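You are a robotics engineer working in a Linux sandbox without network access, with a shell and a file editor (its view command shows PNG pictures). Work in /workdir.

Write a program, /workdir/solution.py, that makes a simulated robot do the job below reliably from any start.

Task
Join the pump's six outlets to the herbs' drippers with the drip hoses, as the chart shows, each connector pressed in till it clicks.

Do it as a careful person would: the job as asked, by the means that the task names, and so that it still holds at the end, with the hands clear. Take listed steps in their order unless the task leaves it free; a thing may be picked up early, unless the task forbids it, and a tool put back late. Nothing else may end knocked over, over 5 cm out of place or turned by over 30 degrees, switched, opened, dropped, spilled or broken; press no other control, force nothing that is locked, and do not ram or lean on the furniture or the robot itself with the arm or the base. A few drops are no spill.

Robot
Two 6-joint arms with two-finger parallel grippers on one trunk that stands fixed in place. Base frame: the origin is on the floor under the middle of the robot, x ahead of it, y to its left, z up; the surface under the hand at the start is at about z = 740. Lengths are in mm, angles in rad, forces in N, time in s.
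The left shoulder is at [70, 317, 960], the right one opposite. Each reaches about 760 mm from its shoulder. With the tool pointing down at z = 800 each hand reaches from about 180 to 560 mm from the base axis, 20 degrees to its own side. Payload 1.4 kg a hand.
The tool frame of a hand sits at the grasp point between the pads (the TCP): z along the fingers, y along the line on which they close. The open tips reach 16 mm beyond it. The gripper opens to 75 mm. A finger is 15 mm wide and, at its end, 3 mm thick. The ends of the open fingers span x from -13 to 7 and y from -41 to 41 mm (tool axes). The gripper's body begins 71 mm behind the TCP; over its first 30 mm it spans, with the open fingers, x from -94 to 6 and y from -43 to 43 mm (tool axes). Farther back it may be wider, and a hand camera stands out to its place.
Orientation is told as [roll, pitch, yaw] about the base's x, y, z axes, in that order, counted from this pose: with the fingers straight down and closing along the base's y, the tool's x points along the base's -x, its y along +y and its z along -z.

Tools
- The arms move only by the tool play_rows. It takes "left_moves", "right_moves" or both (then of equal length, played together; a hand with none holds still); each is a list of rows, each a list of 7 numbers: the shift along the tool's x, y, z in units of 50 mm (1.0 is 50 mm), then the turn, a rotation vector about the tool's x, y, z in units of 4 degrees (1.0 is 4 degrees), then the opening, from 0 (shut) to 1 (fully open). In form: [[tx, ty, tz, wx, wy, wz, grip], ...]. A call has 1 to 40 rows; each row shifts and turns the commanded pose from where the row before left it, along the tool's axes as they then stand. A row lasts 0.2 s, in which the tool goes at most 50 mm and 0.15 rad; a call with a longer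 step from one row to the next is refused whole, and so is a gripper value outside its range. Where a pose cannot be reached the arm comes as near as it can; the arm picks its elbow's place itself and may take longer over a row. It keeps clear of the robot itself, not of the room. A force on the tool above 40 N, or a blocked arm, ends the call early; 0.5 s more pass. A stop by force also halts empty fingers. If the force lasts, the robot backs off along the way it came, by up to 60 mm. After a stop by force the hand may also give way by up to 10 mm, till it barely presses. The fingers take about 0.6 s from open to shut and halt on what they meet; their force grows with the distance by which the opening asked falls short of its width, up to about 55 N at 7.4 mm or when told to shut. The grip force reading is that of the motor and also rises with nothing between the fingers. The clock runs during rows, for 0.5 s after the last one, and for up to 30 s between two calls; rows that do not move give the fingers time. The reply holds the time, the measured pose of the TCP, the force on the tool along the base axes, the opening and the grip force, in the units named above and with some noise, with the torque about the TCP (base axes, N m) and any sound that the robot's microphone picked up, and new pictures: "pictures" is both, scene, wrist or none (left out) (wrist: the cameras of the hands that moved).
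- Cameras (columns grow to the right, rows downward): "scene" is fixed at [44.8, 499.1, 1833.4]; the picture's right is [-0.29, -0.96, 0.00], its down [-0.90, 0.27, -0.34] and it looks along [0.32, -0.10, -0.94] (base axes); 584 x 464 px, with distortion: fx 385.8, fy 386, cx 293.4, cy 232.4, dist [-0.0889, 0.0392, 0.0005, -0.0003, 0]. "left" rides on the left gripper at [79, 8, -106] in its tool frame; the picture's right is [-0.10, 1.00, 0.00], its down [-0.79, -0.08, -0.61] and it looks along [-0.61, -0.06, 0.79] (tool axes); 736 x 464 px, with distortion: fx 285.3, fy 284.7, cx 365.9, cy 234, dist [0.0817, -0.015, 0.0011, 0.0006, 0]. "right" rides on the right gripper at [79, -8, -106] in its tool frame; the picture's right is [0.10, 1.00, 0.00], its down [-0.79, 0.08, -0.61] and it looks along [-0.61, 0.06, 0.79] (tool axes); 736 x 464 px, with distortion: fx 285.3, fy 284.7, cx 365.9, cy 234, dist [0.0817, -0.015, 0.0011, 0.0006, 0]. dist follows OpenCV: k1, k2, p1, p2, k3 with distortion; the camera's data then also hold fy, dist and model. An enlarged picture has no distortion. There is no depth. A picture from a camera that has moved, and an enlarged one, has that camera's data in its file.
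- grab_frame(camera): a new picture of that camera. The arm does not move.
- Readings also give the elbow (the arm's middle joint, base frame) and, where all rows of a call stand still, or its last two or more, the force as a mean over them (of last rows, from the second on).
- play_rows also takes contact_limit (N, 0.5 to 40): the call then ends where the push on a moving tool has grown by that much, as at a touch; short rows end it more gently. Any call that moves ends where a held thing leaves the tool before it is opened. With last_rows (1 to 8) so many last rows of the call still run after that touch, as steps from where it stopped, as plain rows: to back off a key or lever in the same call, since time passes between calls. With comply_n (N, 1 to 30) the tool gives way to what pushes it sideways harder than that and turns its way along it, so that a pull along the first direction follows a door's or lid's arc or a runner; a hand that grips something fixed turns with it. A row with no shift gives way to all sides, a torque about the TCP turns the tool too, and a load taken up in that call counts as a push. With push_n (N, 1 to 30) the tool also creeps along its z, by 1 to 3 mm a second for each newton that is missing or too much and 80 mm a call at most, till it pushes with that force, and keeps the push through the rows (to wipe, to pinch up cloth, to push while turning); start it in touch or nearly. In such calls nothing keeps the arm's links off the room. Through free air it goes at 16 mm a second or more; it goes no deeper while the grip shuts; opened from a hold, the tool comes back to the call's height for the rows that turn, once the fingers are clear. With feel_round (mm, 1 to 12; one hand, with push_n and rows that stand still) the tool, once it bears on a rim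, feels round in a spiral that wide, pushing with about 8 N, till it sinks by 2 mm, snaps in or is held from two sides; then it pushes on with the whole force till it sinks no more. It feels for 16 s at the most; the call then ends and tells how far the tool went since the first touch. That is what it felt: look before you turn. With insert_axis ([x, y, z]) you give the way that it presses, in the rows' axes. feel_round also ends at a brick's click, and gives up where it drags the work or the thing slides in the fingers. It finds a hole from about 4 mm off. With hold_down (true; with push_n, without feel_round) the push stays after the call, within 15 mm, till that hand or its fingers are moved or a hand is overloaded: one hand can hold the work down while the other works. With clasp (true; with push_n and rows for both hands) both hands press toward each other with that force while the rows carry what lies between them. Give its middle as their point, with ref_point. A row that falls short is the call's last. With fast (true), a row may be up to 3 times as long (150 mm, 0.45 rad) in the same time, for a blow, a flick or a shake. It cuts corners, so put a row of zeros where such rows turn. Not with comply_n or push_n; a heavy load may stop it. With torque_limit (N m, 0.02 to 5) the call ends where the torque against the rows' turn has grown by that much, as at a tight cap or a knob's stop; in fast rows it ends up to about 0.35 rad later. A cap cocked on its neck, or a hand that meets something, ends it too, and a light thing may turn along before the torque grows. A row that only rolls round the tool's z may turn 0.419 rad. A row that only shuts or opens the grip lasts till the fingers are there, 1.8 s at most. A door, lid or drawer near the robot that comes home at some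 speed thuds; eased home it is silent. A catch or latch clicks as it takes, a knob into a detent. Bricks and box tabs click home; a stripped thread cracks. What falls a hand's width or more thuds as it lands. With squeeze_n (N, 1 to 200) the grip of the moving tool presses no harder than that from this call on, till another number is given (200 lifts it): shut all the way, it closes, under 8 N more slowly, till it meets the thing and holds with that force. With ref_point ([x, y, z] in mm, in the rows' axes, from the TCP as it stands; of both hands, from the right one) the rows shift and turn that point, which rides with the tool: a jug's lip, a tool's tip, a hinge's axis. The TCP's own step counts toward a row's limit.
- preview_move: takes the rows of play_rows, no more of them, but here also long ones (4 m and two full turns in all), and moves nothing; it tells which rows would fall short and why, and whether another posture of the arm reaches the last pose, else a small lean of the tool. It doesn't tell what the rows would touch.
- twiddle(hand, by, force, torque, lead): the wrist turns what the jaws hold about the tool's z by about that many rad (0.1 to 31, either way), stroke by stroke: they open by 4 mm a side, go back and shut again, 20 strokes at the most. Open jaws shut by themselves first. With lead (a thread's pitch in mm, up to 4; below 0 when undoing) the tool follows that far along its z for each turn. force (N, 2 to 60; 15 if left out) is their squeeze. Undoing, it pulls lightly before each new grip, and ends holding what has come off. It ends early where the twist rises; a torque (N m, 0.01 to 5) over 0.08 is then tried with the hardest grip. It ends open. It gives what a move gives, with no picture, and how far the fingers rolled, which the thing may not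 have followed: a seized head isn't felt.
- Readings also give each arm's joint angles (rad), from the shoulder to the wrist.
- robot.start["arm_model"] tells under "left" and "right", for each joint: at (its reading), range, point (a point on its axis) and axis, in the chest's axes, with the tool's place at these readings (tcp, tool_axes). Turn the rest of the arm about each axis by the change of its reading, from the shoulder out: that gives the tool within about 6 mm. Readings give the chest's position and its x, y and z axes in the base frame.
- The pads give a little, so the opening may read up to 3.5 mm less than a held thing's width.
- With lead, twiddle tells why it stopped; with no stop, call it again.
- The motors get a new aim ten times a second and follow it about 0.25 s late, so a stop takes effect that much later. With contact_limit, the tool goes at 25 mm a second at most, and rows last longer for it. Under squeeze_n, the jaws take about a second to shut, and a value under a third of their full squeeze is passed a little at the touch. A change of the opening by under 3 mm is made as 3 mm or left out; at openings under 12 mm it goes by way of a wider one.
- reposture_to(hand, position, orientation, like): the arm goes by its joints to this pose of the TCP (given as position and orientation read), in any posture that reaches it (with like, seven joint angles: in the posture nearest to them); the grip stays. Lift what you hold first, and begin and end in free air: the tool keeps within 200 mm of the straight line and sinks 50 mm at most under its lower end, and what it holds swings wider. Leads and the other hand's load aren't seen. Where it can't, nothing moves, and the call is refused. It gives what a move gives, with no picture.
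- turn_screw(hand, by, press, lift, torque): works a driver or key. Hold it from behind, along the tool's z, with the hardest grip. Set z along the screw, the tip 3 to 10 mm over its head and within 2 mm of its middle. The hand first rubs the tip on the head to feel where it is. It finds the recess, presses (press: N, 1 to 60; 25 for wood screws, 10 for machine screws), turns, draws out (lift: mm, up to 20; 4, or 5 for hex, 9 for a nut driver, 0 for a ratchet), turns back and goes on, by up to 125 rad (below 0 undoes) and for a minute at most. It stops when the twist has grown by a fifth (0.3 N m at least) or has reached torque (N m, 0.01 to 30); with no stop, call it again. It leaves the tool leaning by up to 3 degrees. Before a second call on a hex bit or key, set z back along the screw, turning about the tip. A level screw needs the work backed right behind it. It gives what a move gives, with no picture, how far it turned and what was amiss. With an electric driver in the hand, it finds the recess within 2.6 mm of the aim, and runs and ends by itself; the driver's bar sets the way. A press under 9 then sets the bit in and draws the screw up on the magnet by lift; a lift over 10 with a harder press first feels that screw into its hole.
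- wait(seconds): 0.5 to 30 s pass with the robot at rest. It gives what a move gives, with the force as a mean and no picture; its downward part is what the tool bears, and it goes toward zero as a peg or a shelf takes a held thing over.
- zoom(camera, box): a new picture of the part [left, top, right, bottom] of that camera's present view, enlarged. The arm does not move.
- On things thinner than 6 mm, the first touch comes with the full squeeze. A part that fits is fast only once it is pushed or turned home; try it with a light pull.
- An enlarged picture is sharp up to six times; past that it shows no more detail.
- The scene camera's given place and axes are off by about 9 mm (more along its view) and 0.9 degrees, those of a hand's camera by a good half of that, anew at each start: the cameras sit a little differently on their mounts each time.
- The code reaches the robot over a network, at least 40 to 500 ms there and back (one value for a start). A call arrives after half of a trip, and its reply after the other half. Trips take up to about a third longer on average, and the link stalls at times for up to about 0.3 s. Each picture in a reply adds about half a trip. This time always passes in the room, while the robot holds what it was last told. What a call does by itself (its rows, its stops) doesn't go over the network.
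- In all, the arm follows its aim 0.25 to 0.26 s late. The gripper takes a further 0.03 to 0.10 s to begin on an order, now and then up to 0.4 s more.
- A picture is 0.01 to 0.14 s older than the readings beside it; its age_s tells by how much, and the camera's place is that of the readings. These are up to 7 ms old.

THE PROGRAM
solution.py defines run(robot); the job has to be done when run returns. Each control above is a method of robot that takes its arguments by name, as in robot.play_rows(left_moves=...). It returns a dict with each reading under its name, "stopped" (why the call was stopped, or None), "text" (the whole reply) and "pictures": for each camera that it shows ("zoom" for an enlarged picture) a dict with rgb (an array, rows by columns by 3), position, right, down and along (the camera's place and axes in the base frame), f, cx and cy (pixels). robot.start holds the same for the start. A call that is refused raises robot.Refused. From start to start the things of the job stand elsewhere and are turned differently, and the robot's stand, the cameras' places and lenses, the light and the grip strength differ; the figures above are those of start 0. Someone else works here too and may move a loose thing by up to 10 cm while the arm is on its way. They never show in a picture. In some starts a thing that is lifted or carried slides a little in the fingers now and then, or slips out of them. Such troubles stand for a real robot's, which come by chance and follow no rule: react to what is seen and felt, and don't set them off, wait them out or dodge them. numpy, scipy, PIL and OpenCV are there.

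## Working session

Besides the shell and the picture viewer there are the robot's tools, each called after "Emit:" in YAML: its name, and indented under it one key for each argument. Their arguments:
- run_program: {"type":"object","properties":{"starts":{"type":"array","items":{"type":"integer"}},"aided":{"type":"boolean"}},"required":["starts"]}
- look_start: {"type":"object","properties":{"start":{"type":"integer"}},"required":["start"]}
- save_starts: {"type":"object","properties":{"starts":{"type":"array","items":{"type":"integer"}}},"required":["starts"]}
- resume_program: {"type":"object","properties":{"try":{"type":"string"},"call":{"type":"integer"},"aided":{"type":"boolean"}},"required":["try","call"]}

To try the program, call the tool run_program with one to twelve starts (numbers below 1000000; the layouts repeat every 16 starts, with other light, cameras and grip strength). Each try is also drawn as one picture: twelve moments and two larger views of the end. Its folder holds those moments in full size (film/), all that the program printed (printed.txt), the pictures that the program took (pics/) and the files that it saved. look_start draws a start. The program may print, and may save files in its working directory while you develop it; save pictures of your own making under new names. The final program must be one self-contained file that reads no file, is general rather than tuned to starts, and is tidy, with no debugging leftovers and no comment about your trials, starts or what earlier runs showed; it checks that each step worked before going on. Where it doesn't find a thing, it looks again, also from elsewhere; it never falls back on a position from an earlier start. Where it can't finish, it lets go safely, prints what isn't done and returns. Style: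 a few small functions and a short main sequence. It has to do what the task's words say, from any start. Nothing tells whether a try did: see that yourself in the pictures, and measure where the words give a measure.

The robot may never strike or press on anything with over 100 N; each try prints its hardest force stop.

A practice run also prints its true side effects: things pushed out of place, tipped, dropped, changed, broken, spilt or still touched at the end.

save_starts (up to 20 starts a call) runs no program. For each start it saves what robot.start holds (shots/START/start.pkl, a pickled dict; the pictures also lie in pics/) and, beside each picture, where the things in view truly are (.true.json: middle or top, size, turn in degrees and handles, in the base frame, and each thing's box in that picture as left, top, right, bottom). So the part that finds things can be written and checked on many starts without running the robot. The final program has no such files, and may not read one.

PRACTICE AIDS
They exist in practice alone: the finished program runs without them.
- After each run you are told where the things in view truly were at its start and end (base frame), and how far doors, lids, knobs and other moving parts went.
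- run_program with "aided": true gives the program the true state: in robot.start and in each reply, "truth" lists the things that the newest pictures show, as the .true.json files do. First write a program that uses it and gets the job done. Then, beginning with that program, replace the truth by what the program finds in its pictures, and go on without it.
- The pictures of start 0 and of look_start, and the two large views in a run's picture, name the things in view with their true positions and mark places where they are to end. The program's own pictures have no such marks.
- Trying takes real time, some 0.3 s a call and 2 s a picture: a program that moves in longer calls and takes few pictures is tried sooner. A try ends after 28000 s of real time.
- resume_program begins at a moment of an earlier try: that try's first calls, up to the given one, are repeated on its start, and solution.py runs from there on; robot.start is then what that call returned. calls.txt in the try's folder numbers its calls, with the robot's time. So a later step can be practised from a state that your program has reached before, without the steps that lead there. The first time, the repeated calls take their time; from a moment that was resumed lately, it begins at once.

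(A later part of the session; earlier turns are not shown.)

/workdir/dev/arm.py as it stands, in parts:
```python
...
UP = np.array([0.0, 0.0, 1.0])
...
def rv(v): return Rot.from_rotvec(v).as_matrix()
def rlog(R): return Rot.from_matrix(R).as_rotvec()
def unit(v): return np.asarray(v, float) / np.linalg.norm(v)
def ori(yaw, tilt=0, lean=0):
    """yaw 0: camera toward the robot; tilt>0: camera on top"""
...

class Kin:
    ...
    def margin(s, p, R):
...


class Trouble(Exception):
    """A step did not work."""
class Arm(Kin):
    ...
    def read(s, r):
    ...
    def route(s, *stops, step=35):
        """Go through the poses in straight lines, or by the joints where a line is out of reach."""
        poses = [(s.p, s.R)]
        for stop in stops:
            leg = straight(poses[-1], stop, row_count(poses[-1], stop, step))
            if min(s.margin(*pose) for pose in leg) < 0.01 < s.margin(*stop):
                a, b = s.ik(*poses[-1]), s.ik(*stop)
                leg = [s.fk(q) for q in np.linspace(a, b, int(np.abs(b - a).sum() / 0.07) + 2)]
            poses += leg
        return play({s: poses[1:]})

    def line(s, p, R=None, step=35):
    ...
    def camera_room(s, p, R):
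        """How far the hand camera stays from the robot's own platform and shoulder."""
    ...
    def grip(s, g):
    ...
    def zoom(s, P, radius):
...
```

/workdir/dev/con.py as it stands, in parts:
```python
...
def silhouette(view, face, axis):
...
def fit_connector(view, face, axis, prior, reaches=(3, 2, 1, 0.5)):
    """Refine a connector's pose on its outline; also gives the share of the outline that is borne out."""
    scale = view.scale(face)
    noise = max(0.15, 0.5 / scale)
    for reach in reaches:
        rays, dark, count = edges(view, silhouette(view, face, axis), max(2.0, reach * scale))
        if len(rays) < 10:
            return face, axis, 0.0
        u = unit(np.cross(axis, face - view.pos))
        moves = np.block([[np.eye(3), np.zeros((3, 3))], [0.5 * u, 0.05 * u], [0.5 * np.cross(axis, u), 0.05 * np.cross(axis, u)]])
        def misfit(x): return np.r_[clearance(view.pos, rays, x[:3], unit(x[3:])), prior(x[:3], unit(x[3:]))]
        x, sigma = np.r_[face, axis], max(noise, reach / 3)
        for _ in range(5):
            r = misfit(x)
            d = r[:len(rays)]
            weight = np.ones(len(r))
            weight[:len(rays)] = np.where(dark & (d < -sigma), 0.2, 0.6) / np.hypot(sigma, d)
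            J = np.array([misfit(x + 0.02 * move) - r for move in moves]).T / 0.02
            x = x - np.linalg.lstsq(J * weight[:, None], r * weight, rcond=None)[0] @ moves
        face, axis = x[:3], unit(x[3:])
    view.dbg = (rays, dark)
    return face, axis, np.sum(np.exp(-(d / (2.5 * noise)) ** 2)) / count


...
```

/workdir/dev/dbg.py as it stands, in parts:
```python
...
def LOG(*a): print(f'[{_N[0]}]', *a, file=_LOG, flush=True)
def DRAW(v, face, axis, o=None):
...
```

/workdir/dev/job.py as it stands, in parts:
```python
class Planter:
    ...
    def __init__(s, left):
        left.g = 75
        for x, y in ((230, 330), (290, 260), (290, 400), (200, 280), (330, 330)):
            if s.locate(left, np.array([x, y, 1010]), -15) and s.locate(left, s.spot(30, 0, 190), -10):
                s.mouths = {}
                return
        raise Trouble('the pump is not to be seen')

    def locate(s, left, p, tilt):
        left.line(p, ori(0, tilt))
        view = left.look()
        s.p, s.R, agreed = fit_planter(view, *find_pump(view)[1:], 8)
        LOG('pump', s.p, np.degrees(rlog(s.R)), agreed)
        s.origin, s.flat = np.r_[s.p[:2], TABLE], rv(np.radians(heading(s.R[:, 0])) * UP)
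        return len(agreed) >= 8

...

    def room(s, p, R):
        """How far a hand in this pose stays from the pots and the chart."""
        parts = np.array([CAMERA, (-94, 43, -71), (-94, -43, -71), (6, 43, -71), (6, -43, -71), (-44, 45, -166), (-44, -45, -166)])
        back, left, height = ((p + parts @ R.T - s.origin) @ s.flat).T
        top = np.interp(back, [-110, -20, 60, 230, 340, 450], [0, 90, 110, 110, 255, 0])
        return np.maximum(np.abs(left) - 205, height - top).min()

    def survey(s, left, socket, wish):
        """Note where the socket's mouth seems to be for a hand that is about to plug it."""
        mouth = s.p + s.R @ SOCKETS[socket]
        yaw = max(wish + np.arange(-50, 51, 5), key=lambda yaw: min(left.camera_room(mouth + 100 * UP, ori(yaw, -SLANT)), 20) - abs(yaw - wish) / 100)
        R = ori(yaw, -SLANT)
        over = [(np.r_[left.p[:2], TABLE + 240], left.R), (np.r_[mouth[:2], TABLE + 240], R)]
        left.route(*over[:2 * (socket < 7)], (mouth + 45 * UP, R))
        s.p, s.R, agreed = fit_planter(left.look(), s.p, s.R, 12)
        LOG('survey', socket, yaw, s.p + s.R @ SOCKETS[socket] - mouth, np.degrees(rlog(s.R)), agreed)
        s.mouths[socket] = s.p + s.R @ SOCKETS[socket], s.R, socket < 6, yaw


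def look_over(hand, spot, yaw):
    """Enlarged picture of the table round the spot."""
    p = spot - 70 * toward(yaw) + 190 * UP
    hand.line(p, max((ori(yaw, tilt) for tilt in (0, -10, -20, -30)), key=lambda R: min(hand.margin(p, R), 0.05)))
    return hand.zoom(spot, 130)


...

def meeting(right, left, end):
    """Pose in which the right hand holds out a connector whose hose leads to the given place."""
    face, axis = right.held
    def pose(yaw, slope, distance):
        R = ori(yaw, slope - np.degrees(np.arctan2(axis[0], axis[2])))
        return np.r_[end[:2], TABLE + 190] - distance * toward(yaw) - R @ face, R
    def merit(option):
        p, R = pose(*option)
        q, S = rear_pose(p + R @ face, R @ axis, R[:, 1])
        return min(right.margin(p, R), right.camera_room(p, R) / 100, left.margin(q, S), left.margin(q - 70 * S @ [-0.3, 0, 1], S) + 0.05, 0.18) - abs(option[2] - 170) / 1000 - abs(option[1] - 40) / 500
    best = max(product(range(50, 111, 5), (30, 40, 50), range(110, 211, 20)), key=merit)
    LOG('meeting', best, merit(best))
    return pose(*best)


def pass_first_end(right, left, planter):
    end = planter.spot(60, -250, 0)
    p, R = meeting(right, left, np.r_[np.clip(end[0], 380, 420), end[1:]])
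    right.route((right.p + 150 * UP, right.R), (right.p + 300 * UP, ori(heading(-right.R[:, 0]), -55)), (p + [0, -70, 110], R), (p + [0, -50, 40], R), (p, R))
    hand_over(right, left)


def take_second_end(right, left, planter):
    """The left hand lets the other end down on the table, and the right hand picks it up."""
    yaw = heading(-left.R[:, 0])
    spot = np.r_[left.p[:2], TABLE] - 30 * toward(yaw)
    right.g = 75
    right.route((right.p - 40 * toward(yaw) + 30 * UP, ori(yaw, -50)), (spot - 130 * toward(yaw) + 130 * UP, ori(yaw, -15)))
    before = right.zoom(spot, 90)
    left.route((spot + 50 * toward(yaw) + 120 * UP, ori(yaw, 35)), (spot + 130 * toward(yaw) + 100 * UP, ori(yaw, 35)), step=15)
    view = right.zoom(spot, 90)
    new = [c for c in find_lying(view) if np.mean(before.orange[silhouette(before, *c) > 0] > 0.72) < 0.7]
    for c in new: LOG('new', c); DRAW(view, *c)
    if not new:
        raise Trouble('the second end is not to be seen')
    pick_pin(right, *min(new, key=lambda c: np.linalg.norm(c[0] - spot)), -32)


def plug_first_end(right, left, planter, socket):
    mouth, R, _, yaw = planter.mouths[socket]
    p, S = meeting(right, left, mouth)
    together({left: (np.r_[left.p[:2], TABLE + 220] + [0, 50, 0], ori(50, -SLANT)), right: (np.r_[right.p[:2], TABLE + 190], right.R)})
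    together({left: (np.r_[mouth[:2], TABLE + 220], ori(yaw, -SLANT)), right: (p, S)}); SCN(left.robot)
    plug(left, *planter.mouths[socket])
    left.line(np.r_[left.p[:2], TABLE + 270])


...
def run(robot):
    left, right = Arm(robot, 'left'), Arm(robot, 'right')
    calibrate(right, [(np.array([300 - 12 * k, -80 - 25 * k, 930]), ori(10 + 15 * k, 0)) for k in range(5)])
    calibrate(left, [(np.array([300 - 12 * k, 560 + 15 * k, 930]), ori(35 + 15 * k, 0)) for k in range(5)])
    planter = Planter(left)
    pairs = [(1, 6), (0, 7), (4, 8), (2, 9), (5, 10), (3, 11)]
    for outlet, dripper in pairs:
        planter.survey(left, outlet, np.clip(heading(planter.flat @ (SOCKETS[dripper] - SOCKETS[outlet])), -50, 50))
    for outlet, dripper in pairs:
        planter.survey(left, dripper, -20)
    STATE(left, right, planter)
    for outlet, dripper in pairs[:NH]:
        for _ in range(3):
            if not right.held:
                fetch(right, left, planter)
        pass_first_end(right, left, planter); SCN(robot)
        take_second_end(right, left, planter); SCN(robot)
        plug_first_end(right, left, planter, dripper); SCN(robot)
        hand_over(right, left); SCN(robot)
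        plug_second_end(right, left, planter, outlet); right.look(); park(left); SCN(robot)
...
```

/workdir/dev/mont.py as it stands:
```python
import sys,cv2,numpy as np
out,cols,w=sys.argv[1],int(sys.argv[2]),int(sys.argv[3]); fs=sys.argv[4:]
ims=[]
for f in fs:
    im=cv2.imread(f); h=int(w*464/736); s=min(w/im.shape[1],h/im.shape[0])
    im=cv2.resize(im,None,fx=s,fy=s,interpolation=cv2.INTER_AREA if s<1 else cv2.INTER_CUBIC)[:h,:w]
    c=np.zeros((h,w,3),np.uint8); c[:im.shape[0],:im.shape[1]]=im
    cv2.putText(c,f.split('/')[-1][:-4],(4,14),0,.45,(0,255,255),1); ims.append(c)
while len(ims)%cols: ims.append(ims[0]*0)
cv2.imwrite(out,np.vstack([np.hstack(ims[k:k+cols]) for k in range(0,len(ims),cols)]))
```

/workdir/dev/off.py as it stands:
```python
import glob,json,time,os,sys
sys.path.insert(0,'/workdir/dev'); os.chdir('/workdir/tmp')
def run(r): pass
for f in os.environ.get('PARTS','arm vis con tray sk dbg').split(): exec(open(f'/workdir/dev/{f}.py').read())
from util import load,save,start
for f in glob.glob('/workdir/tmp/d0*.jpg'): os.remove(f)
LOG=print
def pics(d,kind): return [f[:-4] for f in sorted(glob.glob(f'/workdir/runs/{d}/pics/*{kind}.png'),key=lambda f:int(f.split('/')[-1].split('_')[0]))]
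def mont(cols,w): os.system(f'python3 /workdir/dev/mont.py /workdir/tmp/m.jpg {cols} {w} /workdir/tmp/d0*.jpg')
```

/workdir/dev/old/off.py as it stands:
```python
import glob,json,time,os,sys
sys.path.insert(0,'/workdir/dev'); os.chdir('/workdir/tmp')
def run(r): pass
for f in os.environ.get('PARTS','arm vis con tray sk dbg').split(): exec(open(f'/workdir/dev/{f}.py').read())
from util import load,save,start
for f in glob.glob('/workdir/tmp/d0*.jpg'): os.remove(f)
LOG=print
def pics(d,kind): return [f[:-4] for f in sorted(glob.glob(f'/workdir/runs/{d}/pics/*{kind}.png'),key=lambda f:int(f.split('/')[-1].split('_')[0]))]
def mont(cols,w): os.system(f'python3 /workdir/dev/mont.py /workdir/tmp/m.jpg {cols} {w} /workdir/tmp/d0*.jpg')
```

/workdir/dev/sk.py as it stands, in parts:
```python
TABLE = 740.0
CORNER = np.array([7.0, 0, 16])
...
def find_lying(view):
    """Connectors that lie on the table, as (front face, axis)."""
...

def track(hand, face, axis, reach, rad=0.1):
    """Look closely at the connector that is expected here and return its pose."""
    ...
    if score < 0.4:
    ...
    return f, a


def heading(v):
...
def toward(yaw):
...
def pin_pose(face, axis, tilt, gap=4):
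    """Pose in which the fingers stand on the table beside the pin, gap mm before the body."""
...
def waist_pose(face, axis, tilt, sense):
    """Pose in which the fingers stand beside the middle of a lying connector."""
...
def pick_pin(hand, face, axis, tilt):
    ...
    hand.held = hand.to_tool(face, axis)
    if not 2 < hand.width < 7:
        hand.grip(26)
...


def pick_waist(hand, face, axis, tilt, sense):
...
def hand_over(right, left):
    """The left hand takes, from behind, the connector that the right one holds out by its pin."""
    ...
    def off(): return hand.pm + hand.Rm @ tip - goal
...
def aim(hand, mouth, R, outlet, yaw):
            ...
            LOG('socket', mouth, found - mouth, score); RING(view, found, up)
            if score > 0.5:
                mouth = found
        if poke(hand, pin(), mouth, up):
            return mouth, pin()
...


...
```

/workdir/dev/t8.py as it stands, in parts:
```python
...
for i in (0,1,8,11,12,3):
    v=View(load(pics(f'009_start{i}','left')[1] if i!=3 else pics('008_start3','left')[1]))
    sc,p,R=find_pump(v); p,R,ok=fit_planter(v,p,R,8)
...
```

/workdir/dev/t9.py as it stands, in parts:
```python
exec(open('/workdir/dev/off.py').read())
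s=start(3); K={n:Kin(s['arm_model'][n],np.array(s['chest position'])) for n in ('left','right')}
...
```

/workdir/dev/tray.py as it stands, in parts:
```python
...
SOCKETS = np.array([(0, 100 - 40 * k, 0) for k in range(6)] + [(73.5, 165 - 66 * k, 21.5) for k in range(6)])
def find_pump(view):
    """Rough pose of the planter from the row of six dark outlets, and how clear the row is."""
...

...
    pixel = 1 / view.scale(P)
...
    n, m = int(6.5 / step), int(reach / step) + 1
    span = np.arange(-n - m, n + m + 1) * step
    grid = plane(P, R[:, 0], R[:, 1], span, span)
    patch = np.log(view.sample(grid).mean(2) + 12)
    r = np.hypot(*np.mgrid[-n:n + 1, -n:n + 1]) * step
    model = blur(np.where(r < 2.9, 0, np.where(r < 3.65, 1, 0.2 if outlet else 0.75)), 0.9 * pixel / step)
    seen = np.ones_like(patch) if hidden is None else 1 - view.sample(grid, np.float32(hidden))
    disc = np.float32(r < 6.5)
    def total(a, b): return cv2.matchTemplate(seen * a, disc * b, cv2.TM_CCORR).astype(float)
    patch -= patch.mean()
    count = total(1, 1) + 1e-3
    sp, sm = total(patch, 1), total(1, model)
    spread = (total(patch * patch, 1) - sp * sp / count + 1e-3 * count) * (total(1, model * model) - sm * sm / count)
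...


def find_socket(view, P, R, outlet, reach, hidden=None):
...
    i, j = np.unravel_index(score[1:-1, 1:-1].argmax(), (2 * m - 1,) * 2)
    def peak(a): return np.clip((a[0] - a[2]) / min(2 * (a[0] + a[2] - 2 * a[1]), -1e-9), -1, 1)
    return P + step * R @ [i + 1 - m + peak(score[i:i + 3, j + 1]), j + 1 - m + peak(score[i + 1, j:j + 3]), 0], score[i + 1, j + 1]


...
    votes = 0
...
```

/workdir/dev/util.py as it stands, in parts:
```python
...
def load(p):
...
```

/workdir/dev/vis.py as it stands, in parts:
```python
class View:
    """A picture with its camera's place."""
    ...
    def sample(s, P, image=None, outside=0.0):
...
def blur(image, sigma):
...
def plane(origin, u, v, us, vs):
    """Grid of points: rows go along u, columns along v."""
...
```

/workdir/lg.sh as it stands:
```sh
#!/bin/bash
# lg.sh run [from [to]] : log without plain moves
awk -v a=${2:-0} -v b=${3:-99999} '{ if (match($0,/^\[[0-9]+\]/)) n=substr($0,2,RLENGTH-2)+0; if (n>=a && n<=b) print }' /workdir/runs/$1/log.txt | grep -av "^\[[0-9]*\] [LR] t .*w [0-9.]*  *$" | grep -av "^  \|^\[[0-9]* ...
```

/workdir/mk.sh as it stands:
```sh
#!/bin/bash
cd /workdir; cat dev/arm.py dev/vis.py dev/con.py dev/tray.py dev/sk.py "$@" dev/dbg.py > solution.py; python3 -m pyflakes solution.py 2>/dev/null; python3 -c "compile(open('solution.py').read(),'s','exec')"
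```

View /workdir/tmp/m.jpg

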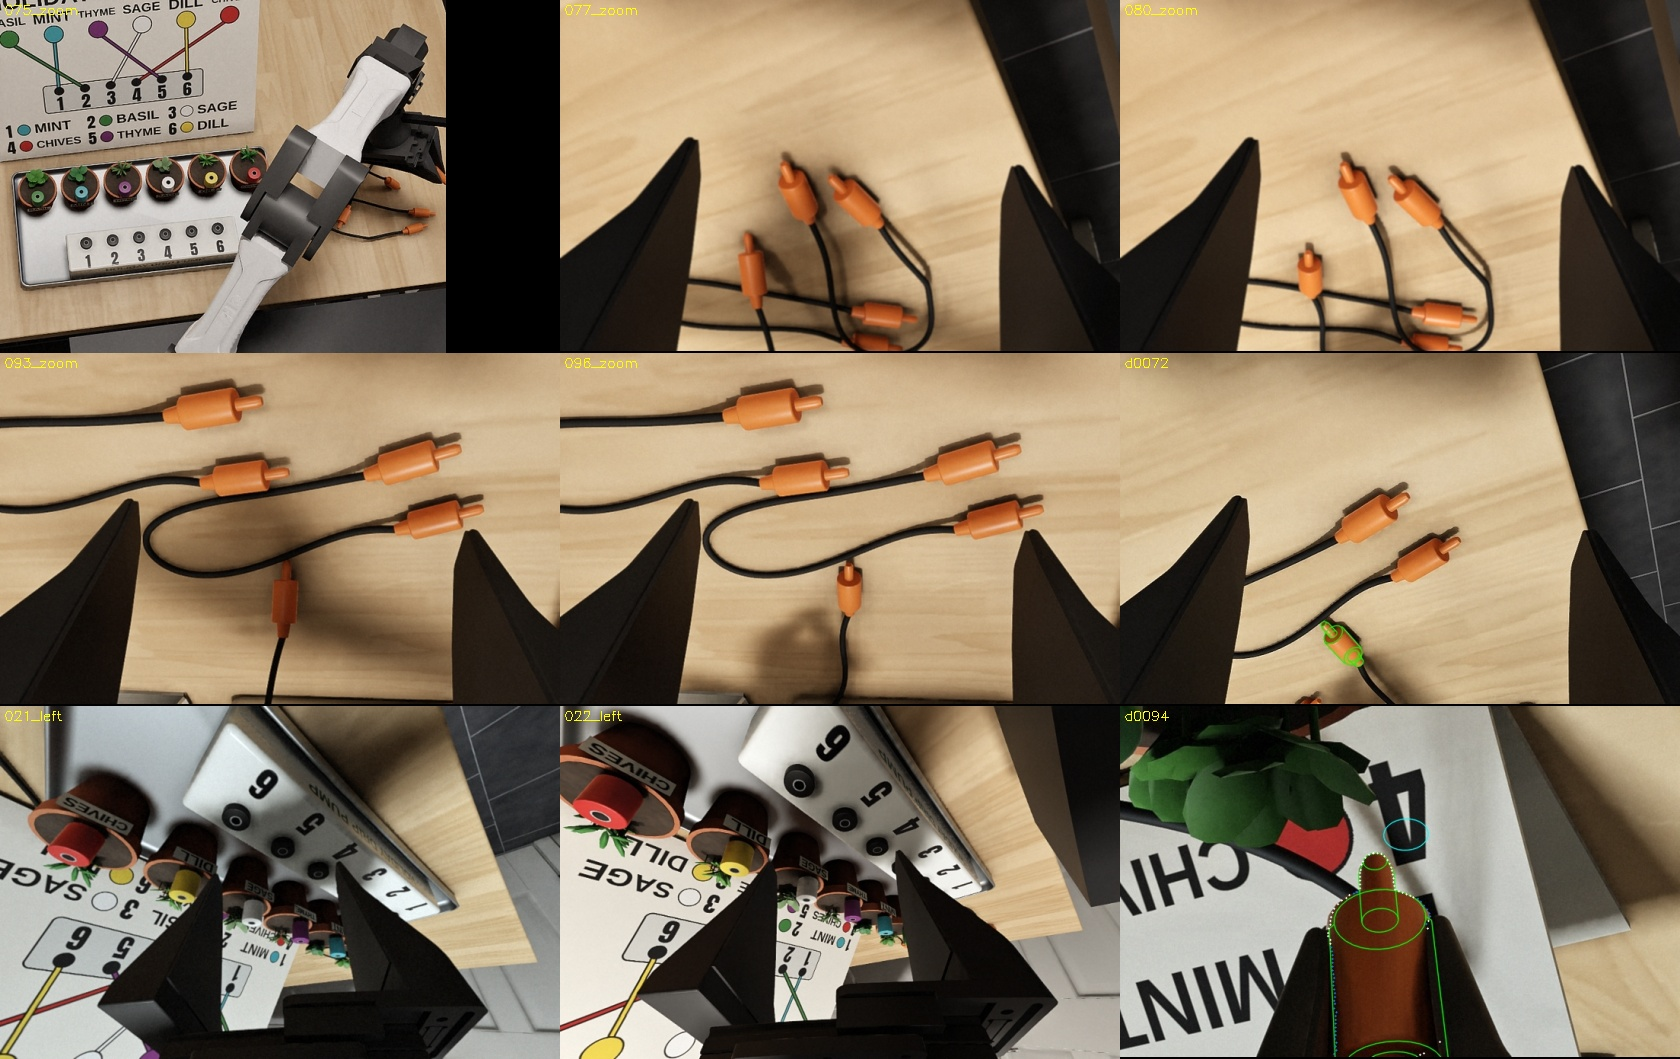

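```bash
cd /workdir
python3 - <<'E'
s=open('/workdir/dev/tray.py').read()
i=s.index("def find_socket(")
s=s[:i]+'''def socket_scores(view, P, R, outlet, reach, hidden=None):
    """Map of how well a socket's mouth matches at the places round P, in the plane through P, and the map's step."""
    pixel = 1 / view.scale(P)
    step = max(0.12, pixel / 3, reach / 100)
    n, m = int(6.5 / step), int(reach / step) + 1
    span = np.arange(-n - m, n + m + 1) * step
    grid = plane(P, R[:, 0], R[:, 1], span, span)
    patch = np.log(view.sample(grid).mean(2) + 12)
    r = np.hypot(*np.mgrid[-n:n + 1, -n:n + 1]) * step
    model = blur(np.where(r < 2.9, 0, np.where(r < 3.65, 1, 0.2 if outlet else 0.75)), 0.9 * pixel / step)
    seen = np.ones_like(patch) if hidden is None else 1 - view.sample(grid, np.float32(hidden))
    disc = np.float32(r < 6.5)
    def total(a, b): return cv2.matchTemplate(seen * a, disc * b, cv2.TM_CCORR).astype(float)
    patch -= patch.mean()
    count = total(1, 1) + 1e-3
    sp, sm = total(patch, 1), total(1, model)
    spread = (total(patch * patch, 1) - sp * sp / count + 1e-3 * count) * (total(1, model * model) - sm * sm / count)
    return (total(patch, model) - sp * sm / count) / np.sqrt(np.maximum(spread, 1e-6)) * np.minimum(1, 1.6 * count / disc.sum()), step


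def find_socket(view, P, R, outlet, reach, hidden=None):
    """Middle of the socket's mouth near P, and how well it matches."""
    score, step = socket_scores(view, P, R, outlet, reach, hidden)
    m = len(score) // 2
    i, j = np.unravel_index(score[1:-1, 1:-1].argmax(), (2 * m - 1,) * 2)
    def peak(a): return np.clip((a[0] - a[2]) / min(2 * (a[0] + a[2] - 2 * a[1]), -1e-9), -1, 1)
    return P + step * R @ [i + 1 - m + peak(score[i:i + 3, j + 1]), j + 1 - m + peak(score[i + 1, j:j + 3]), 0], score[i + 1, j + 1]


def best_shift(view, places, R):
    """The shift of the whole planter at which most of its mouths show."""
    shifts = np.mgrid[-15:16, -15:16, -15:16].reshape(3, -1).T
    votes = 0
    for k, P in enumerate(places):
        score, step = socket_scores(view, P, R, k < 6, 30)
        score = np.pad(cv2.dilate(np.clip(score - 0.4, 0, 1) ** 2, np.ones((int(2 / step) | 1,) * 2)), 1)
        sight = R.T @ (P - view.pos)
        seeming = (sight + shifts) * sight[2] / (sight[2] + shifts[:, 2:]) - sight
        i, j, _ = np.clip(np.int32(seeming / step + len(score) / 2), 0, len(score) - 1).T
        votes = votes + score[i, j]
    return R @ shifts[votes.argmax()]


def fit_planter(view, p, R):
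    """Refine the planter's pose on the mouths in view; also gives the sockets that agree."""
    def places(x): return p + x[:3] + SOCKETS @ (rv(x[3:] / 200) @ R).T
    x = np.r_[best_shift(view, places(np.zeros(6)), R), 0, 0, 0]
    for reach in (4, 2):
        marks = [find_socket(view, P, rv(x[3:] / 200) @ R, k < 6, reach) for k, P in enumerate(places(x))]
        seen = np.nonzero([score > 0.55 for _, score in marks])[0]
        rays = np.array([unit(P - view.pos) for P, _ in marks])
        def miss(x): return np.cross(places(x) - view.pos, rays)[seen]
        for scale in (1, 0.3):
            x = least_squares(lambda x: np.r_[miss(x).ravel(), x[:3] / 100, x[3:] / 30], x, loss='cauchy', f_scale=scale).x
    view.dbg = marks, seen, np.linalg.norm(miss(x), axis=1)
    return p + x[:3], rv(x[3:] / 200) @ R, seen[np.linalg.norm(miss(x), axis=1) < 1]
'''
open('/workdir/dev/tray.py','w').write(s)
E
cat > dev/t11.py <<'E'
exec(open('/workdir/dev/off.py').read())
for run in ('023_start3','023_start6','023_start10'):
    fs=pics(run,'left')[1:15]; o=[]; t=time.time()
    for k,f in enumerate(fs):
        v=View(load(f))
        if k<2: p,R=find_pump(v)[1:]
        p,R,ok=fit_planter(v,p,R); o.append(f'{len(ok)}:{np.degrees(rlog(R)).round(1)}'.replace('  ',' '))
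    print(run,round(time.time()-t),*o)
for i in (0,1,8,11,12):
    v=View(load(pics(f'009_start{i}','left')[1])); p,R,ok=fit_planter(v,*find_pump(v)[1:]); print(i,p,np.degrees(rlog(R)),len(ok))
E
python3 dev/t11.py
```

```text
023_start3 4 12:[1. 0.7 3.4] 12:[1.8 0.3 3. ] 8:[1.5 0.5 3.2] 9:[0.6 0.8 3.2] 8:[ 2.7 -0.4 3.2] 7:[1.4 0.8 3.3] 6:[ 2.5 -0.2 3.4] 6:[1.8 0.8 2.9] 3:[0.6 0.7 3.2] 5:[0.9 0.7 3.3] 5:[1.5 0.7 3.3] 5:[1.9 0.2 3.4] 3:[2.3 0.2 3.4] 2:[2.4 0.2 3.2]
023_start6 4 12:[-1.5 0.2 -2.6] 12:[-1.9 -0.4 -2.4] 8:[-2.5 -1.1 -2.6] 7:[-2.3 -1.5 -2.6] 8:[-1.6 0.1 -2.8] 7:[-1.9 -1. -2.7] 7:[-1.1 0.5 -2.7] 8:[-1.8 -0.7 -2.7] 7:[-2.1 -1.5 -2.7] 9:[-2. -1.3 -2.6] 8:[-1.8 -0.8 -2.7] 6:[-1.4 -0.4 -2.7] 4:[-0.9 -0.4 -2.9] 3:[-0.5 -0.4 -3.1]
023_start10 4 12:[-0.1 -4.5 -1.6] 12:[-0.4 -4.6 -1.6] 8:[ 0.5 -4.5 -1.7] 10:[-0.1 -4.4 -1.6] 9:[-0.1 -4.7 -1.6] 8:[-0.5 -4.2 -1.7] 8:[-0.6 -4.4 -1.4] 7:[-0.7 -3.9 -1.9] 10:[-0. -4.4 -1.6] 12:[-0.1 -4.4 -1.6] 10:[-0.3 -4.5 -1.5] 7:[-0.5 -4.5 -1.5] 5:[-0.7 -4.6 -1.4] 3:[-0.9 -4.6 -1.4]
0 [310.9  328.65 784.96] [ 0.52 -0.74 -5.4 ] 12
1 [355.66 239.42 795.11] [-1.45 -1.85  5.86] 12
8 [299.95 348.5  796.54] [-1.5  -1.95 -4.27] 12
11 [308.57 329.53 797.1 ] [ 1.4  -4.58  2.23] 12
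12 [329.39 268.56 783.73] [-2.73  1.01  1.1 ] 12
```

```bash
cd /workdir && python3 - <<'E'
s=open('/workdir/dev/job.py').read()
s=s.replace("*find_pump(view)[1:], 8)","*find_pump(view)[1:])").replace("s.p, s.R, 12)","s.p, s.R)").replace("mouth + 45 * UP","mouth + 38 * UP")
i=s.index("def look_over("); j=s.index("def meeting(")
s=s[:i]+'''def scan(hand, spot, yaw):
    """Enlarged picture of the table round the spot."""
    hand.g, R = 0, ori(yaw, -15)
    hand.line(max((spot + height * (UP - 0.36 * toward(yaw)) for height in (280, 240, 200)), key=lambda p: min(hand.margin(p, R), 0.03)), R)
    return hand.zoom(spot, 170)


def ease(hand, planter, p, R):
    """Above 0 where the hand can come down into this pose; 0.3 where it does so with room to spare."""
    return min(hand.margin(p, R), hand.margin(p + 70 * UP, R), hand.camera_room(p, R) / 100 - 0.05, planter.room(p, R) / 100 - 0.05, 0.3)


def raised(hand, p, R):
    """Pose above this one in which a hose hangs clear of the table."""
    p = np.r_[p[:2], TABLE + 330]
    return max(((p, rv(pitch * unit(np.cross(p - hand.base, UP))) @ R) for pitch in np.arange(0, 1.1, 0.1)), key=lambda pose: min(hand.margin(*pose), 0.1))


def aloft(hand, azimuth):
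    """Pose in which a hose hangs clear of the planter."""
    return hand.base + 350 * toward(azimuth) + 380 * UP, ori(azimuth, -85)


def lay_down(hand, planter, spots):
    """Lay the hose that hangs from the hand on the first of these spots that is within reach."""
    axis = hand.held[1]
    yaws = (-75,) if axis[0] < 0 else (60,) if hand.name == 'left' else (30,)
    p, R = max(((spot + 14 * UP, ori(yaw, tilt)) for spot, yaw, tilt in product(spots, yaws, (-45, -30, -10, 10, 30))),
               key=lambda o: min(ease(hand, planter, *o), 0.15) - abs(o[1][2] @ axis) / 50)
    p = p - UP * min(R[2] @ part for part in (CORNER, hand.held[0] + 11 * axis, hand.held[0] - 32 * axis))
    high = raised(hand, p + 80 * toward(heading(R @ axis)), R)
    if hand.name == 'left' and hand.p[1] > planter.spot(60, -200, 0)[1]:
        hand.route(*(aloft(hand, a) for a in np.linspace(heading(hand.p - hand.base), heading(p - hand.base), 5)))
    else:
        hand.route(raised(hand, hand.p, hand.R))
    hand.route(high, (p + 100 * UP, R), (p, R), step=25)
    hand.grip(40)
    hand.route((p + 100 * UP, R), raised(hand, p, R))


def park(hand):
    hand.line(hand.base + [250, -40, 80], ori(0, -35))


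def lift_any(hand, planter, view, connectors):
    """Pick up the connector that is easiest to take by its middle."""
    def merit(option):
        face, axis, tilt, sense = option
        return (ease(hand, planter, *waist_pose(*option)) - litter(view, face - 12 * axis, 18, (face, axis)) - abs(tilt + 10) / 1000
                - np.linalg.norm(face - hand.base) / 2000 + (0.05 if hand.name == 'left' else -0.05) * sense)
    pick_waist(hand, *max(((*c, tilt, sense) for c in connectors for tilt in (-45, -30, -10, 10, 25) for sense in (1, -1)), key=merit))


def fetch(right, left, planter):
    """Get one end of a loose hose into the right hand, or move a hose so that this can be done next."""
    park(left)
    for hand, spot, yaw in ((right, planter.bench + [20, 0, 0], 10), (right, planter.bench + [160, 0, 0], 10), (left, planter.spot(110, 430, 0), 50)):
        if hand is left:
            park(right)
        view = scan(hand, spot, yaw)
        connectors = [c for c in find_lying(view) if planter.beside(c[0])]
        for c in connectors: LOG('lying', c, litter(view, c[0] + 16 * c[1], 13, c)); DRAW(view, *c)
        if connectors:
            break
    else:
        raise Trouble('no loose hose is to be seen')
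    if hand is left:
        lift_any(left, planter, view, connectors)
        return lay_down(left, planter, planter.near_bench())
    in_the_way = [c for c in connectors if c[0][0] < planter.bench[0] + 70]
    if len(in_the_way) > 2:
        spots = sorted((planter.bench + [x, y, 0] for x in (150, 190) for y in range(-120, 81, 20)), key=lambda P: litter(view, P, 45))
        lift_any(right, planter, view, in_the_way)
        return lay_down(right, planter, spots)
    def merit(option):
        face, axis, tilt = option
        return ease(right, planter, *pin_pose(*option)) - 10 * litter(view, face + 16 * axis, 13, (face, axis)) - (tilt + 32) / 100
    best = max(((*c, tilt) for c in in_the_way or connectors for tilt in (-32, -24)), key=merit)
    LOG('best', best, merit(best))
    if merit(best) > 0.08:
        return pick_pin(right, *best)
    lift_any(right, planter, view, in_the_way or connectors)
    lay_down(right, planter, planter.near_bench())


'''+s[j:]
s=s.replace('''    def room(s, p, R):''','''    def beside(s, P):
        return abs((P - s.origin) @ s.flat[:, 1]) > 205

    def near_bench(s):
        return [s.bench + [x, y, 0] for y in range(-50, 60, 20) for x in (30, 0, -30)]

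    def room(s, p, R):''')
s=s.replace('''                s.mouths = {}
''','''                s.mouths, s.bench = {}, s.spot(30, -400, 0)
                s.bench[0] = np.clip(s.bench[0], 330, 370)
''')
i=s.index("def pass_first_end("); j=s.index("def plug_first_end(")
s=s[:i]+'''def pass_first_end(right, left, planter):
    p, R = meeting(right, left, planter.bench + [70, 150, 0])
    right.route((right.p + 100 * UP, right.R), raised(right, right.p, right.R), (p + [0, -130, 120], ori(50, -50)), (p + [0, -80, 50], ori(55, -65)), (p, R))
    hand_over(right, left)


def take_second_end(right, left, planter):
    """The left hand lets the other end down on the table, and the right hand picks it up."""
    yaw = heading(-left.R[:, 0])
    spot, way = np.r_[left.p[:2], TABLE], toward(yaw)
    right.g = 75
    right.route((right.p - 40 * way + 30 * UP, ori(yaw, -50)), (spot - 130 * way + 130 * UP, ori(yaw, -15)))
    view = right.zoom(spot, 90)
    left.line(spot + 20 * way + 120 * UP, ori(yaw, 35), step=15)
    for drag in (100, 130, 155, 180):
        left.line(spot + drag * way + (70 + 0.3 * drag) * UP, step=15)
        before, view = view, right.zoom(spot, 90)
        for c in find_lying(view): LOG('seen', c, change(before, view, *c), litter(view, c[0] + 16 * c[1], 13, c)); DRAW(view, *c)
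        moved = [c for c in find_lying(view) if change(before, view, *c) > 0.3]
        if len(moved) == 1:
            face, axis = moved[0]
            if litter(view, face + 16 * axis, 13, moved[0]) < 0.02 and ease(right, planter, *pin_pose(face, axis, -32)) > 0:
                return pick_pin(right, face, axis, -32)
    raise Trouble('the second end does not lie free')


'''+s[j:]
s=s.replace("for _ in range(3):\n            if not right.held","for _ in range(5):\n            if not right.held")
open('/workdir/dev/job.py','w').write(s)
s=open('/workdir/dev/sk.py').read()
s=s.replace('''def track(hand''','''def litter(view, P, radius, own=None):
    """The share of the table round P that is hidden or covered, other than by the given connector."""
    red = view.rgb[..., 0]
    covered = np.float32((red < 0.36 * np.percentile(red[::8, ::8], 75)) | (view.orange > 0.8))
    if own:
        covered *= 1 - cv2.dilate(silhouette(view, *own), np.ones((int(4 * view.scale(P)) | 1,) * 2))
    span = np.linspace(-radius, radius, 41)
    return view.sample(plane(P - 4 * UP, *np.eye(3)[:2], span, span), covered, 1)[np.hypot(*np.meshgrid(span, span)) < radius].mean()


def change(before, view, face, axis):
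    """How much the orange patch of this connector differs between two pictures from one place."""
    mask = silhouette(view, face, axis)
    around = cv2.dilate(mask, np.ones((int(16 * view.scale(face)) | 1,) * 2))
    return np.sum(around * (np.abs(before.orange - view.orange) > 0.35)) / mask.sum()


def track(hand''')
s=s.replace("if not 2 < hand.width < 7:","if not 2.6 < hand.width < 5.5:")
s=s.replace('''            if score > 0.5:
                mouth = found
''','''            if score < 0.5:
                raise Trouble('the socket is not to be seen')
            mouth = found
''')
open('/workdir/dev/sk.py','w').write(s)
E
./mk.sh dev/job.py
```

```text
(no output)
```

Emit:
run_program:
  starts: [3,10,6]

```text
start 3: the program ran to its end; ended at 238 s after 209 calls; force stops 0; side effects: dp hose1 a is still touched; dp hose1 b is still touched; dp hose1 is still touched; picture: runs/024_start3/film.png
truly, at the start (base frame, mm): drip hose middle [426.0, -112.0, 742.0]; hose connector middle [342.0, -157.0, 747.0], turned 104.0 degrees; hose connector middle [331.0, -118.0, 747.0], turned -72.0 degrees; drip hose middle [427.0, 619.0, 744.0]; hose connector middle [386.0, 705.0, 747.0], turned 11.0 degrees; hose connector middle [424.0, 715.0, 747.0], turned 15.0 degrees; drip hose middle [482.0, 613.0, 742.0]; hose connector middle [460.0, 706.0, 747.0], turned -2.0 degrees; hose connector middle [500.0, 706.0, 747.0], turned -177.0 degrees; drip hose middle [556.0, 624.0, 742.0]; hose connector middle [534.0, 716.0, 747.0], turned -1.0 degrees; hose connector middle [574.0, 717.0, 747.0], turned -176.0 degrees; drip hose middle [547.0, 64.0, 745.0]; hose connector middle [475.0, 3.0, 747.0], turned -60.0 degrees; hose connector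 middle [454.0, 37.0, 747.0], turned 123.0 degrees; drip hose middle [590.0, -178.0, 742.0]
truly, at the end (base frame, mm): drip hose middle [458.0, 366.0, 914.0]; hose connector middle [407.0, 453.0, 844.0], turned -11.0 degrees; hose connector middle [460.0, 227.0, 919.0], turned 33.0 degrees; drip hose middle [427.0, 619.0, 744.0]; hose connector middle [386.0, 705.0, 747.0], turned 11.0 degrees; hose connector middle [424.0, 715.0, 747.0], turned 15.0 degrees; drip hose middle [482.0, 613.0, 742.0]; hose connector middle [460.0, 706.0, 747.0], turned -2.0 degrees; hose connector middle [500.0, 706.0, 747.0], turned -177.0 degrees; drip hose middle [556.0, 624.0, 742.0]; hose connector middle [534.0, 716.0, 747.0], turned -1.0 degrees; hose connector middle [574.0, 717.0, 747.0], turned -176.0 degrees; drip hose middle [547.0, 64.0, 745.0]; hose connector middle [475.0, 3.0, 747.0], turned -60.0 degrees; hose connector middle [454.0, 37.0, 747.0], turned 123.0 degrees; drip hose middle [590.0, -178.0, 742.0]
<run_path>.Trouble: the pin did not find its socket

start 10: the program ran to its end; ended at 183 s after 137 calls; force stops 0; side effects: dp hose5 a is still touched; picture: runs/024_start10/film.png
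truly, at the start (base frame, mm): drip hose middle [367.0, -82.0, 745.0]; hose connector middle [276.0, -115.0, 747.0], turned 93.0 degrees; hose connector middle [273.0, -75.0, 747.0], turned 95.0 degrees; drip hose middle [356.0, 638.0, 742.0]; hose connector middle [320.0, 727.0, 747.0], turned 8.0 degrees; hose connector middle [360.0, 734.0, 747.0], turned -167.0 degrees; drip hose middle [430.0, 661.0, 742.0]; hose connector middle [405.0, 753.0, 747.0], turned 1.0 degrees; hose connector middle [445.0, 755.0, 747.0], turned -174.0 degrees; drip hose middle [507.0, 677.0, 742.0]; hose connector middle [487.0, 771.0, 747.0], turned -2.0 degrees; hose connector middle [527.0, 771.0, 747.0], turned -177.0 degrees; drip hose middle [410.0, -57.0, 743.0]; hose connector middle [322.0, -18.0, 747.0], turned 50.0 degrees; hose connector middle [346.0, 14.0, 747.0], turned -125.0 degrees; drip hose middle [469.0, -134.0, 743.0]
truly, at the end (base frame, mm): drip hose middle [580.0, -2.0, 746.0]; hose connector middle [490.0, -38.0, 750.0], turned 33.0 degrees; hose connector middle [488.0, 39.0, 747.0], turned -101.0 degrees; drip hose middle [356.0, 638.0, 742.0]; hose connector middle [320.0, 727.0, 747.0], turned 8.0 degrees; hose connector middle [360.0, 734.0, 747.0], turned -167.0 degrees; drip hose middle [430.0, 661.0, 742.0]; hose connector middle [405.0, 753.0, 747.0], turned 1.0 degrees; hose connector middle [445.0, 755.0, 747.0], turned -174.0 degrees; drip hose middle [507.0, 677.0, 742.0]; hose connector middle [487.0, 771.0, 747.0], turned -2.0 degrees; hose connector middle [527.0, 771.0, 747.0], turned -177.0 degrees; drip hose middle [391.0, 36.0, 786.0]; hose connector middle [378.0, -17.0, 834.0], turned 68.0 degrees; hose connector middle [334.0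, -64.0, 748.0], turned -15.0 degrees; drip hose middle [571.0, -169.0, 743.0]
<run_path>.Trouble: the pin was missed

start 6: the program ran to its end; ended at 280 s after 182 calls; force stops 0; side effects: dp hose5 a is still touched; dp hose5 b is still touched; dp hose5 is still touched; picture: runs/024_start6/film.png
truly, at the start (base frame, mm): drip hose middle [323.0, -15.0, 742.0]; hose connector middle [240.0, -62.0, 747.0], turned 105.0 degrees; hose connector middle [228.0, -24.0, 747.0], turned -70.0 degrees; drip hose middle [303.0, 720.0, 742.0]; hose connector middle [278.0, 812.0, 747.0], turned 1.0 degrees; hose connector middle [318.0, 814.0, 747.0], turned -174.0 degrees; drip hose middle [382.0, 723.0, 743.0]; hose connector middle [358.0, 815.0, 747.0], turned -1.0 degrees; hose connector middle [398.0, 817.0, 747.0], turned -168.0 degrees; drip hose middle [436.0, 726.0, 743.0]; hose connector middle [442.0, 821.0, 747.0], turned 163.0 degrees; hose connector middle [480.0, 810.0, 747.0], turned 168.0 degrees; drip hose middle [460.0, 132.0, 742.0]; hose connector middle [379.0, 82.0, 747.0], turned 107.0 degrees; hose connector middle [365.0, 120.0, 747.0], turned -68.0 degrees; drip hose middle [412.0, -69.0, 742.0]
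truly, at the end (base frame, mm): drip hose middle [323.0, -14.0, 743.0]; hose connector middle [240.0, -62.0, 747.0], turned 91.0 degrees; drip hose middle [303.0, 720.0, 742.0]; hose connector middle [278.0, 812.0, 747.0], turned 1.0 degrees; hose connector middle [318.0, 814.0, 747.0], turned -174.0 degrees; drip hose middle [382.0, 723.0, 743.0]; hose connector middle [358.0, 815.0, 747.0], turned -1.0 degrees; hose connector middle [398.0, 817.0, 747.0], turned -168.0 degrees; drip hose middle [436.0, 726.0, 743.0]; hose connector middle [442.0, 821.0, 747.0], turned 163.0 degrees; hose connector middle [480.0, 810.0, 747.0], turned 168.0 degrees; drip hose middle [346.0, 507.0, 865.0]; hose connector middle [333.0, 558.0, 836.0], turned -16.0 degrees; hose connector middle [359.0, 379.0, 925.0], turned 9.0 degrees; drip hose middle [577.0, 34.0, 745.0]; hose connector middle [485.0, -10.0, 750.0], turned 27.0 degrees
<run_path>.Trouble: the connector did not click
```

```bash
cd /workdir; for s in 3 10 6; do W=170 ./lg.sh 024_start$s 37 | grep -av "lying\|fit" | tail -48; echo; done
```

```text
[39] best (([ 353.93, -138.17, 754.41]), ([-0.96, -0.28, -0.04]), -24) 0.20547228515346716
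[50] meeting (70, 50, 150) 0.12843063728737292
[63] held (([ 3.77, 0.95, 21.84]), ([0.32, 0. , 0.95]))
[73] seen (([ 493.96, -151.57, 761.83]), ([-1. , -0.06, -0.06])) 0.0 0.00042670683
[73] seen (([417.66, -79.37, 755.69]), ([-0.01, -0.99, -0.14])) 1.4742810854597004 0.0
[73] seen (([471.84, 7.05, 760.39]), ([-0.84, -0.53, -0.07])) 0.0 0.0
[73] seen (([450.51, 39.84, 759.22]), ([-0.83, -0.56, -0.06])) 0.26387771520514886 0.65800625
[90] meeting (100, 40, 210) 0.10517718303158949
[95] held (([ 3.07, -1.64, 22.46]), ([ 0.31, -0.01, 0.95])) 0.4753365915709125
[95] socket [416.6 445.37 815.64] [-0.13 0.99 0.01] 0.5425447684114292
[100] poke from [-0.36 -0.28 1. ]
[105] missed by [ 4. 1.65 -0.06] 0.361443832348964 goal shift [-3.86 -1.83 -0.94]
[108] held (([ 3.42, -1.46, 22.25]), ([ 0.31, -0.01, 0.95])) 0.48787512007560097
[117] poke from [0.63 0.1 1.36]
[122] missed by [ 2.13 0.13 -0.04] 0.38097357792682746 goal shift [-1.86 -1.18 -1.7 ]
[125] held (([ 3.19, -1.54, 22.02]), ([ 0.31, -0.02, 0.95])) 0.49987595490395287
[133] poke from [-0.02 0.28 0.73]
[136] missed by [ 1.86 -0.22 -0.03] 0.35301246402376524 goal shift [-1.42 0.76 -1.13]
[139] held (([ 3.26, -1.54, 22.37]), ([ 0.32, -0.01, 0.95])) 0.5205608120346793
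[145] poke from [-0.03 -0.04 0.81]
[150] missed by [ 1.46 -0.57 -0.03] 0.3204256159267401 goal shift [-0.52 -0.04 -1.56]
[153] held (([ 3.18, -1.52, 22.37]), ([ 0.31, -0.02, 0.95])) 0.4746043408497542
[157] poke from [-0.19 -0.21 2. ]
[161] missed by [-0.1 -4.09 -0.02] 0.37291694960870536 goal shift [-0.54 3.83 -1.28]
[164] held (([ 3.37, -1.59, 22.57]), ([ 0.31, -0.01, 0.95])) 0.4912783387258383
[170] poke from [-0.13 -0.08 1.79]
[176] missed by [-0.89 -4.13 -0. ] 0.38066269939392017 goal shift [ 0.36 3.85 -1.51]
[179] held (([ 3.28, -1.61, 22.43]), ([ 0.31, -0.01, 0.95])) 0.49370971383511264
[188] poke from [ 1.15 -0.33 2.18]
[193] missed by [ 3.95 2.57 -0.06] 0.3506201601996357 goal shift [-3.39 -2.57 -1.36]
[196] held (([ 3.3 , -1.27, 22.39]), ([ 0.31, -0.02, 0.95])) 0.472001874225516
[201] poke from [-0.15 -0.18 2.05]
[208] missed by [-2.56 -2.87 0.03] 0.40363206806750107 goal shift [ 3.02 2.51 -1.78]
[209] Traceback (most recent call last):
<run_path>.Trouble: the pin did not find its socket

[70] best (([307.25, 1.51, 752.67]), ([-0.8 , 0.6 , 0.01]), -32) -0.022917858352498686
[84] best (([ 358.44, -155.22, 745.97]), ([-0.98, -0.18, -0.06]), -24) 0.2179341538214058
[96] meeting (60, 50, 170) 0.16
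[111] held (([ 2.27, -1.39, 19.46]), ([ 0.31, -0. , 0.95]))
[121] seen (([329.94, -65.31, 751.41]), ([-0.29, -0.95, -0.11])) 0.8125 0.0
[137] Traceback (most recent call last):
<run_path>.Trouble: the pin was missed

[56] best (([376.11, 58.37, 740.41]), ([-0.96, -0.26, 0.01]), -32) 0.3
[72] meeting (70, 40, 170) 0.18
[83] held (([ 3.66, -0.68, 21.19]), ([ 0.31, -0. , 0.95]))
[93] seen (([227.4 , -69.29, 747.21]), ([-0.98, -0.2 , 0.02])) 0.0 0.532618
[93] seen (([217.97, -30.01, 747.19]), ([-0.98, -0.19, 0.02])) 0.0 0.80910677
[93] seen (([358.43, -9.01, 740.67]), ([-0.03, -1. , -0.08])) 0.9858356940509915 0.0020739208
[110] meeting (100, 30, 190) 0.030362729794065613
[115] held (([ 3.73, 0.24, 23.01]), ([0.29, 0. , 0.96])) 0.4243322487886916
[115] socket [336.88 551.36 819.41] [-1.56 2.47 -0.13] 0.8273725036480077
[123] poke from [ 0.19 -0.35 1.91]
[182] Traceback (most recent call last):
<run_path>.Trouble: the connector did not click
```

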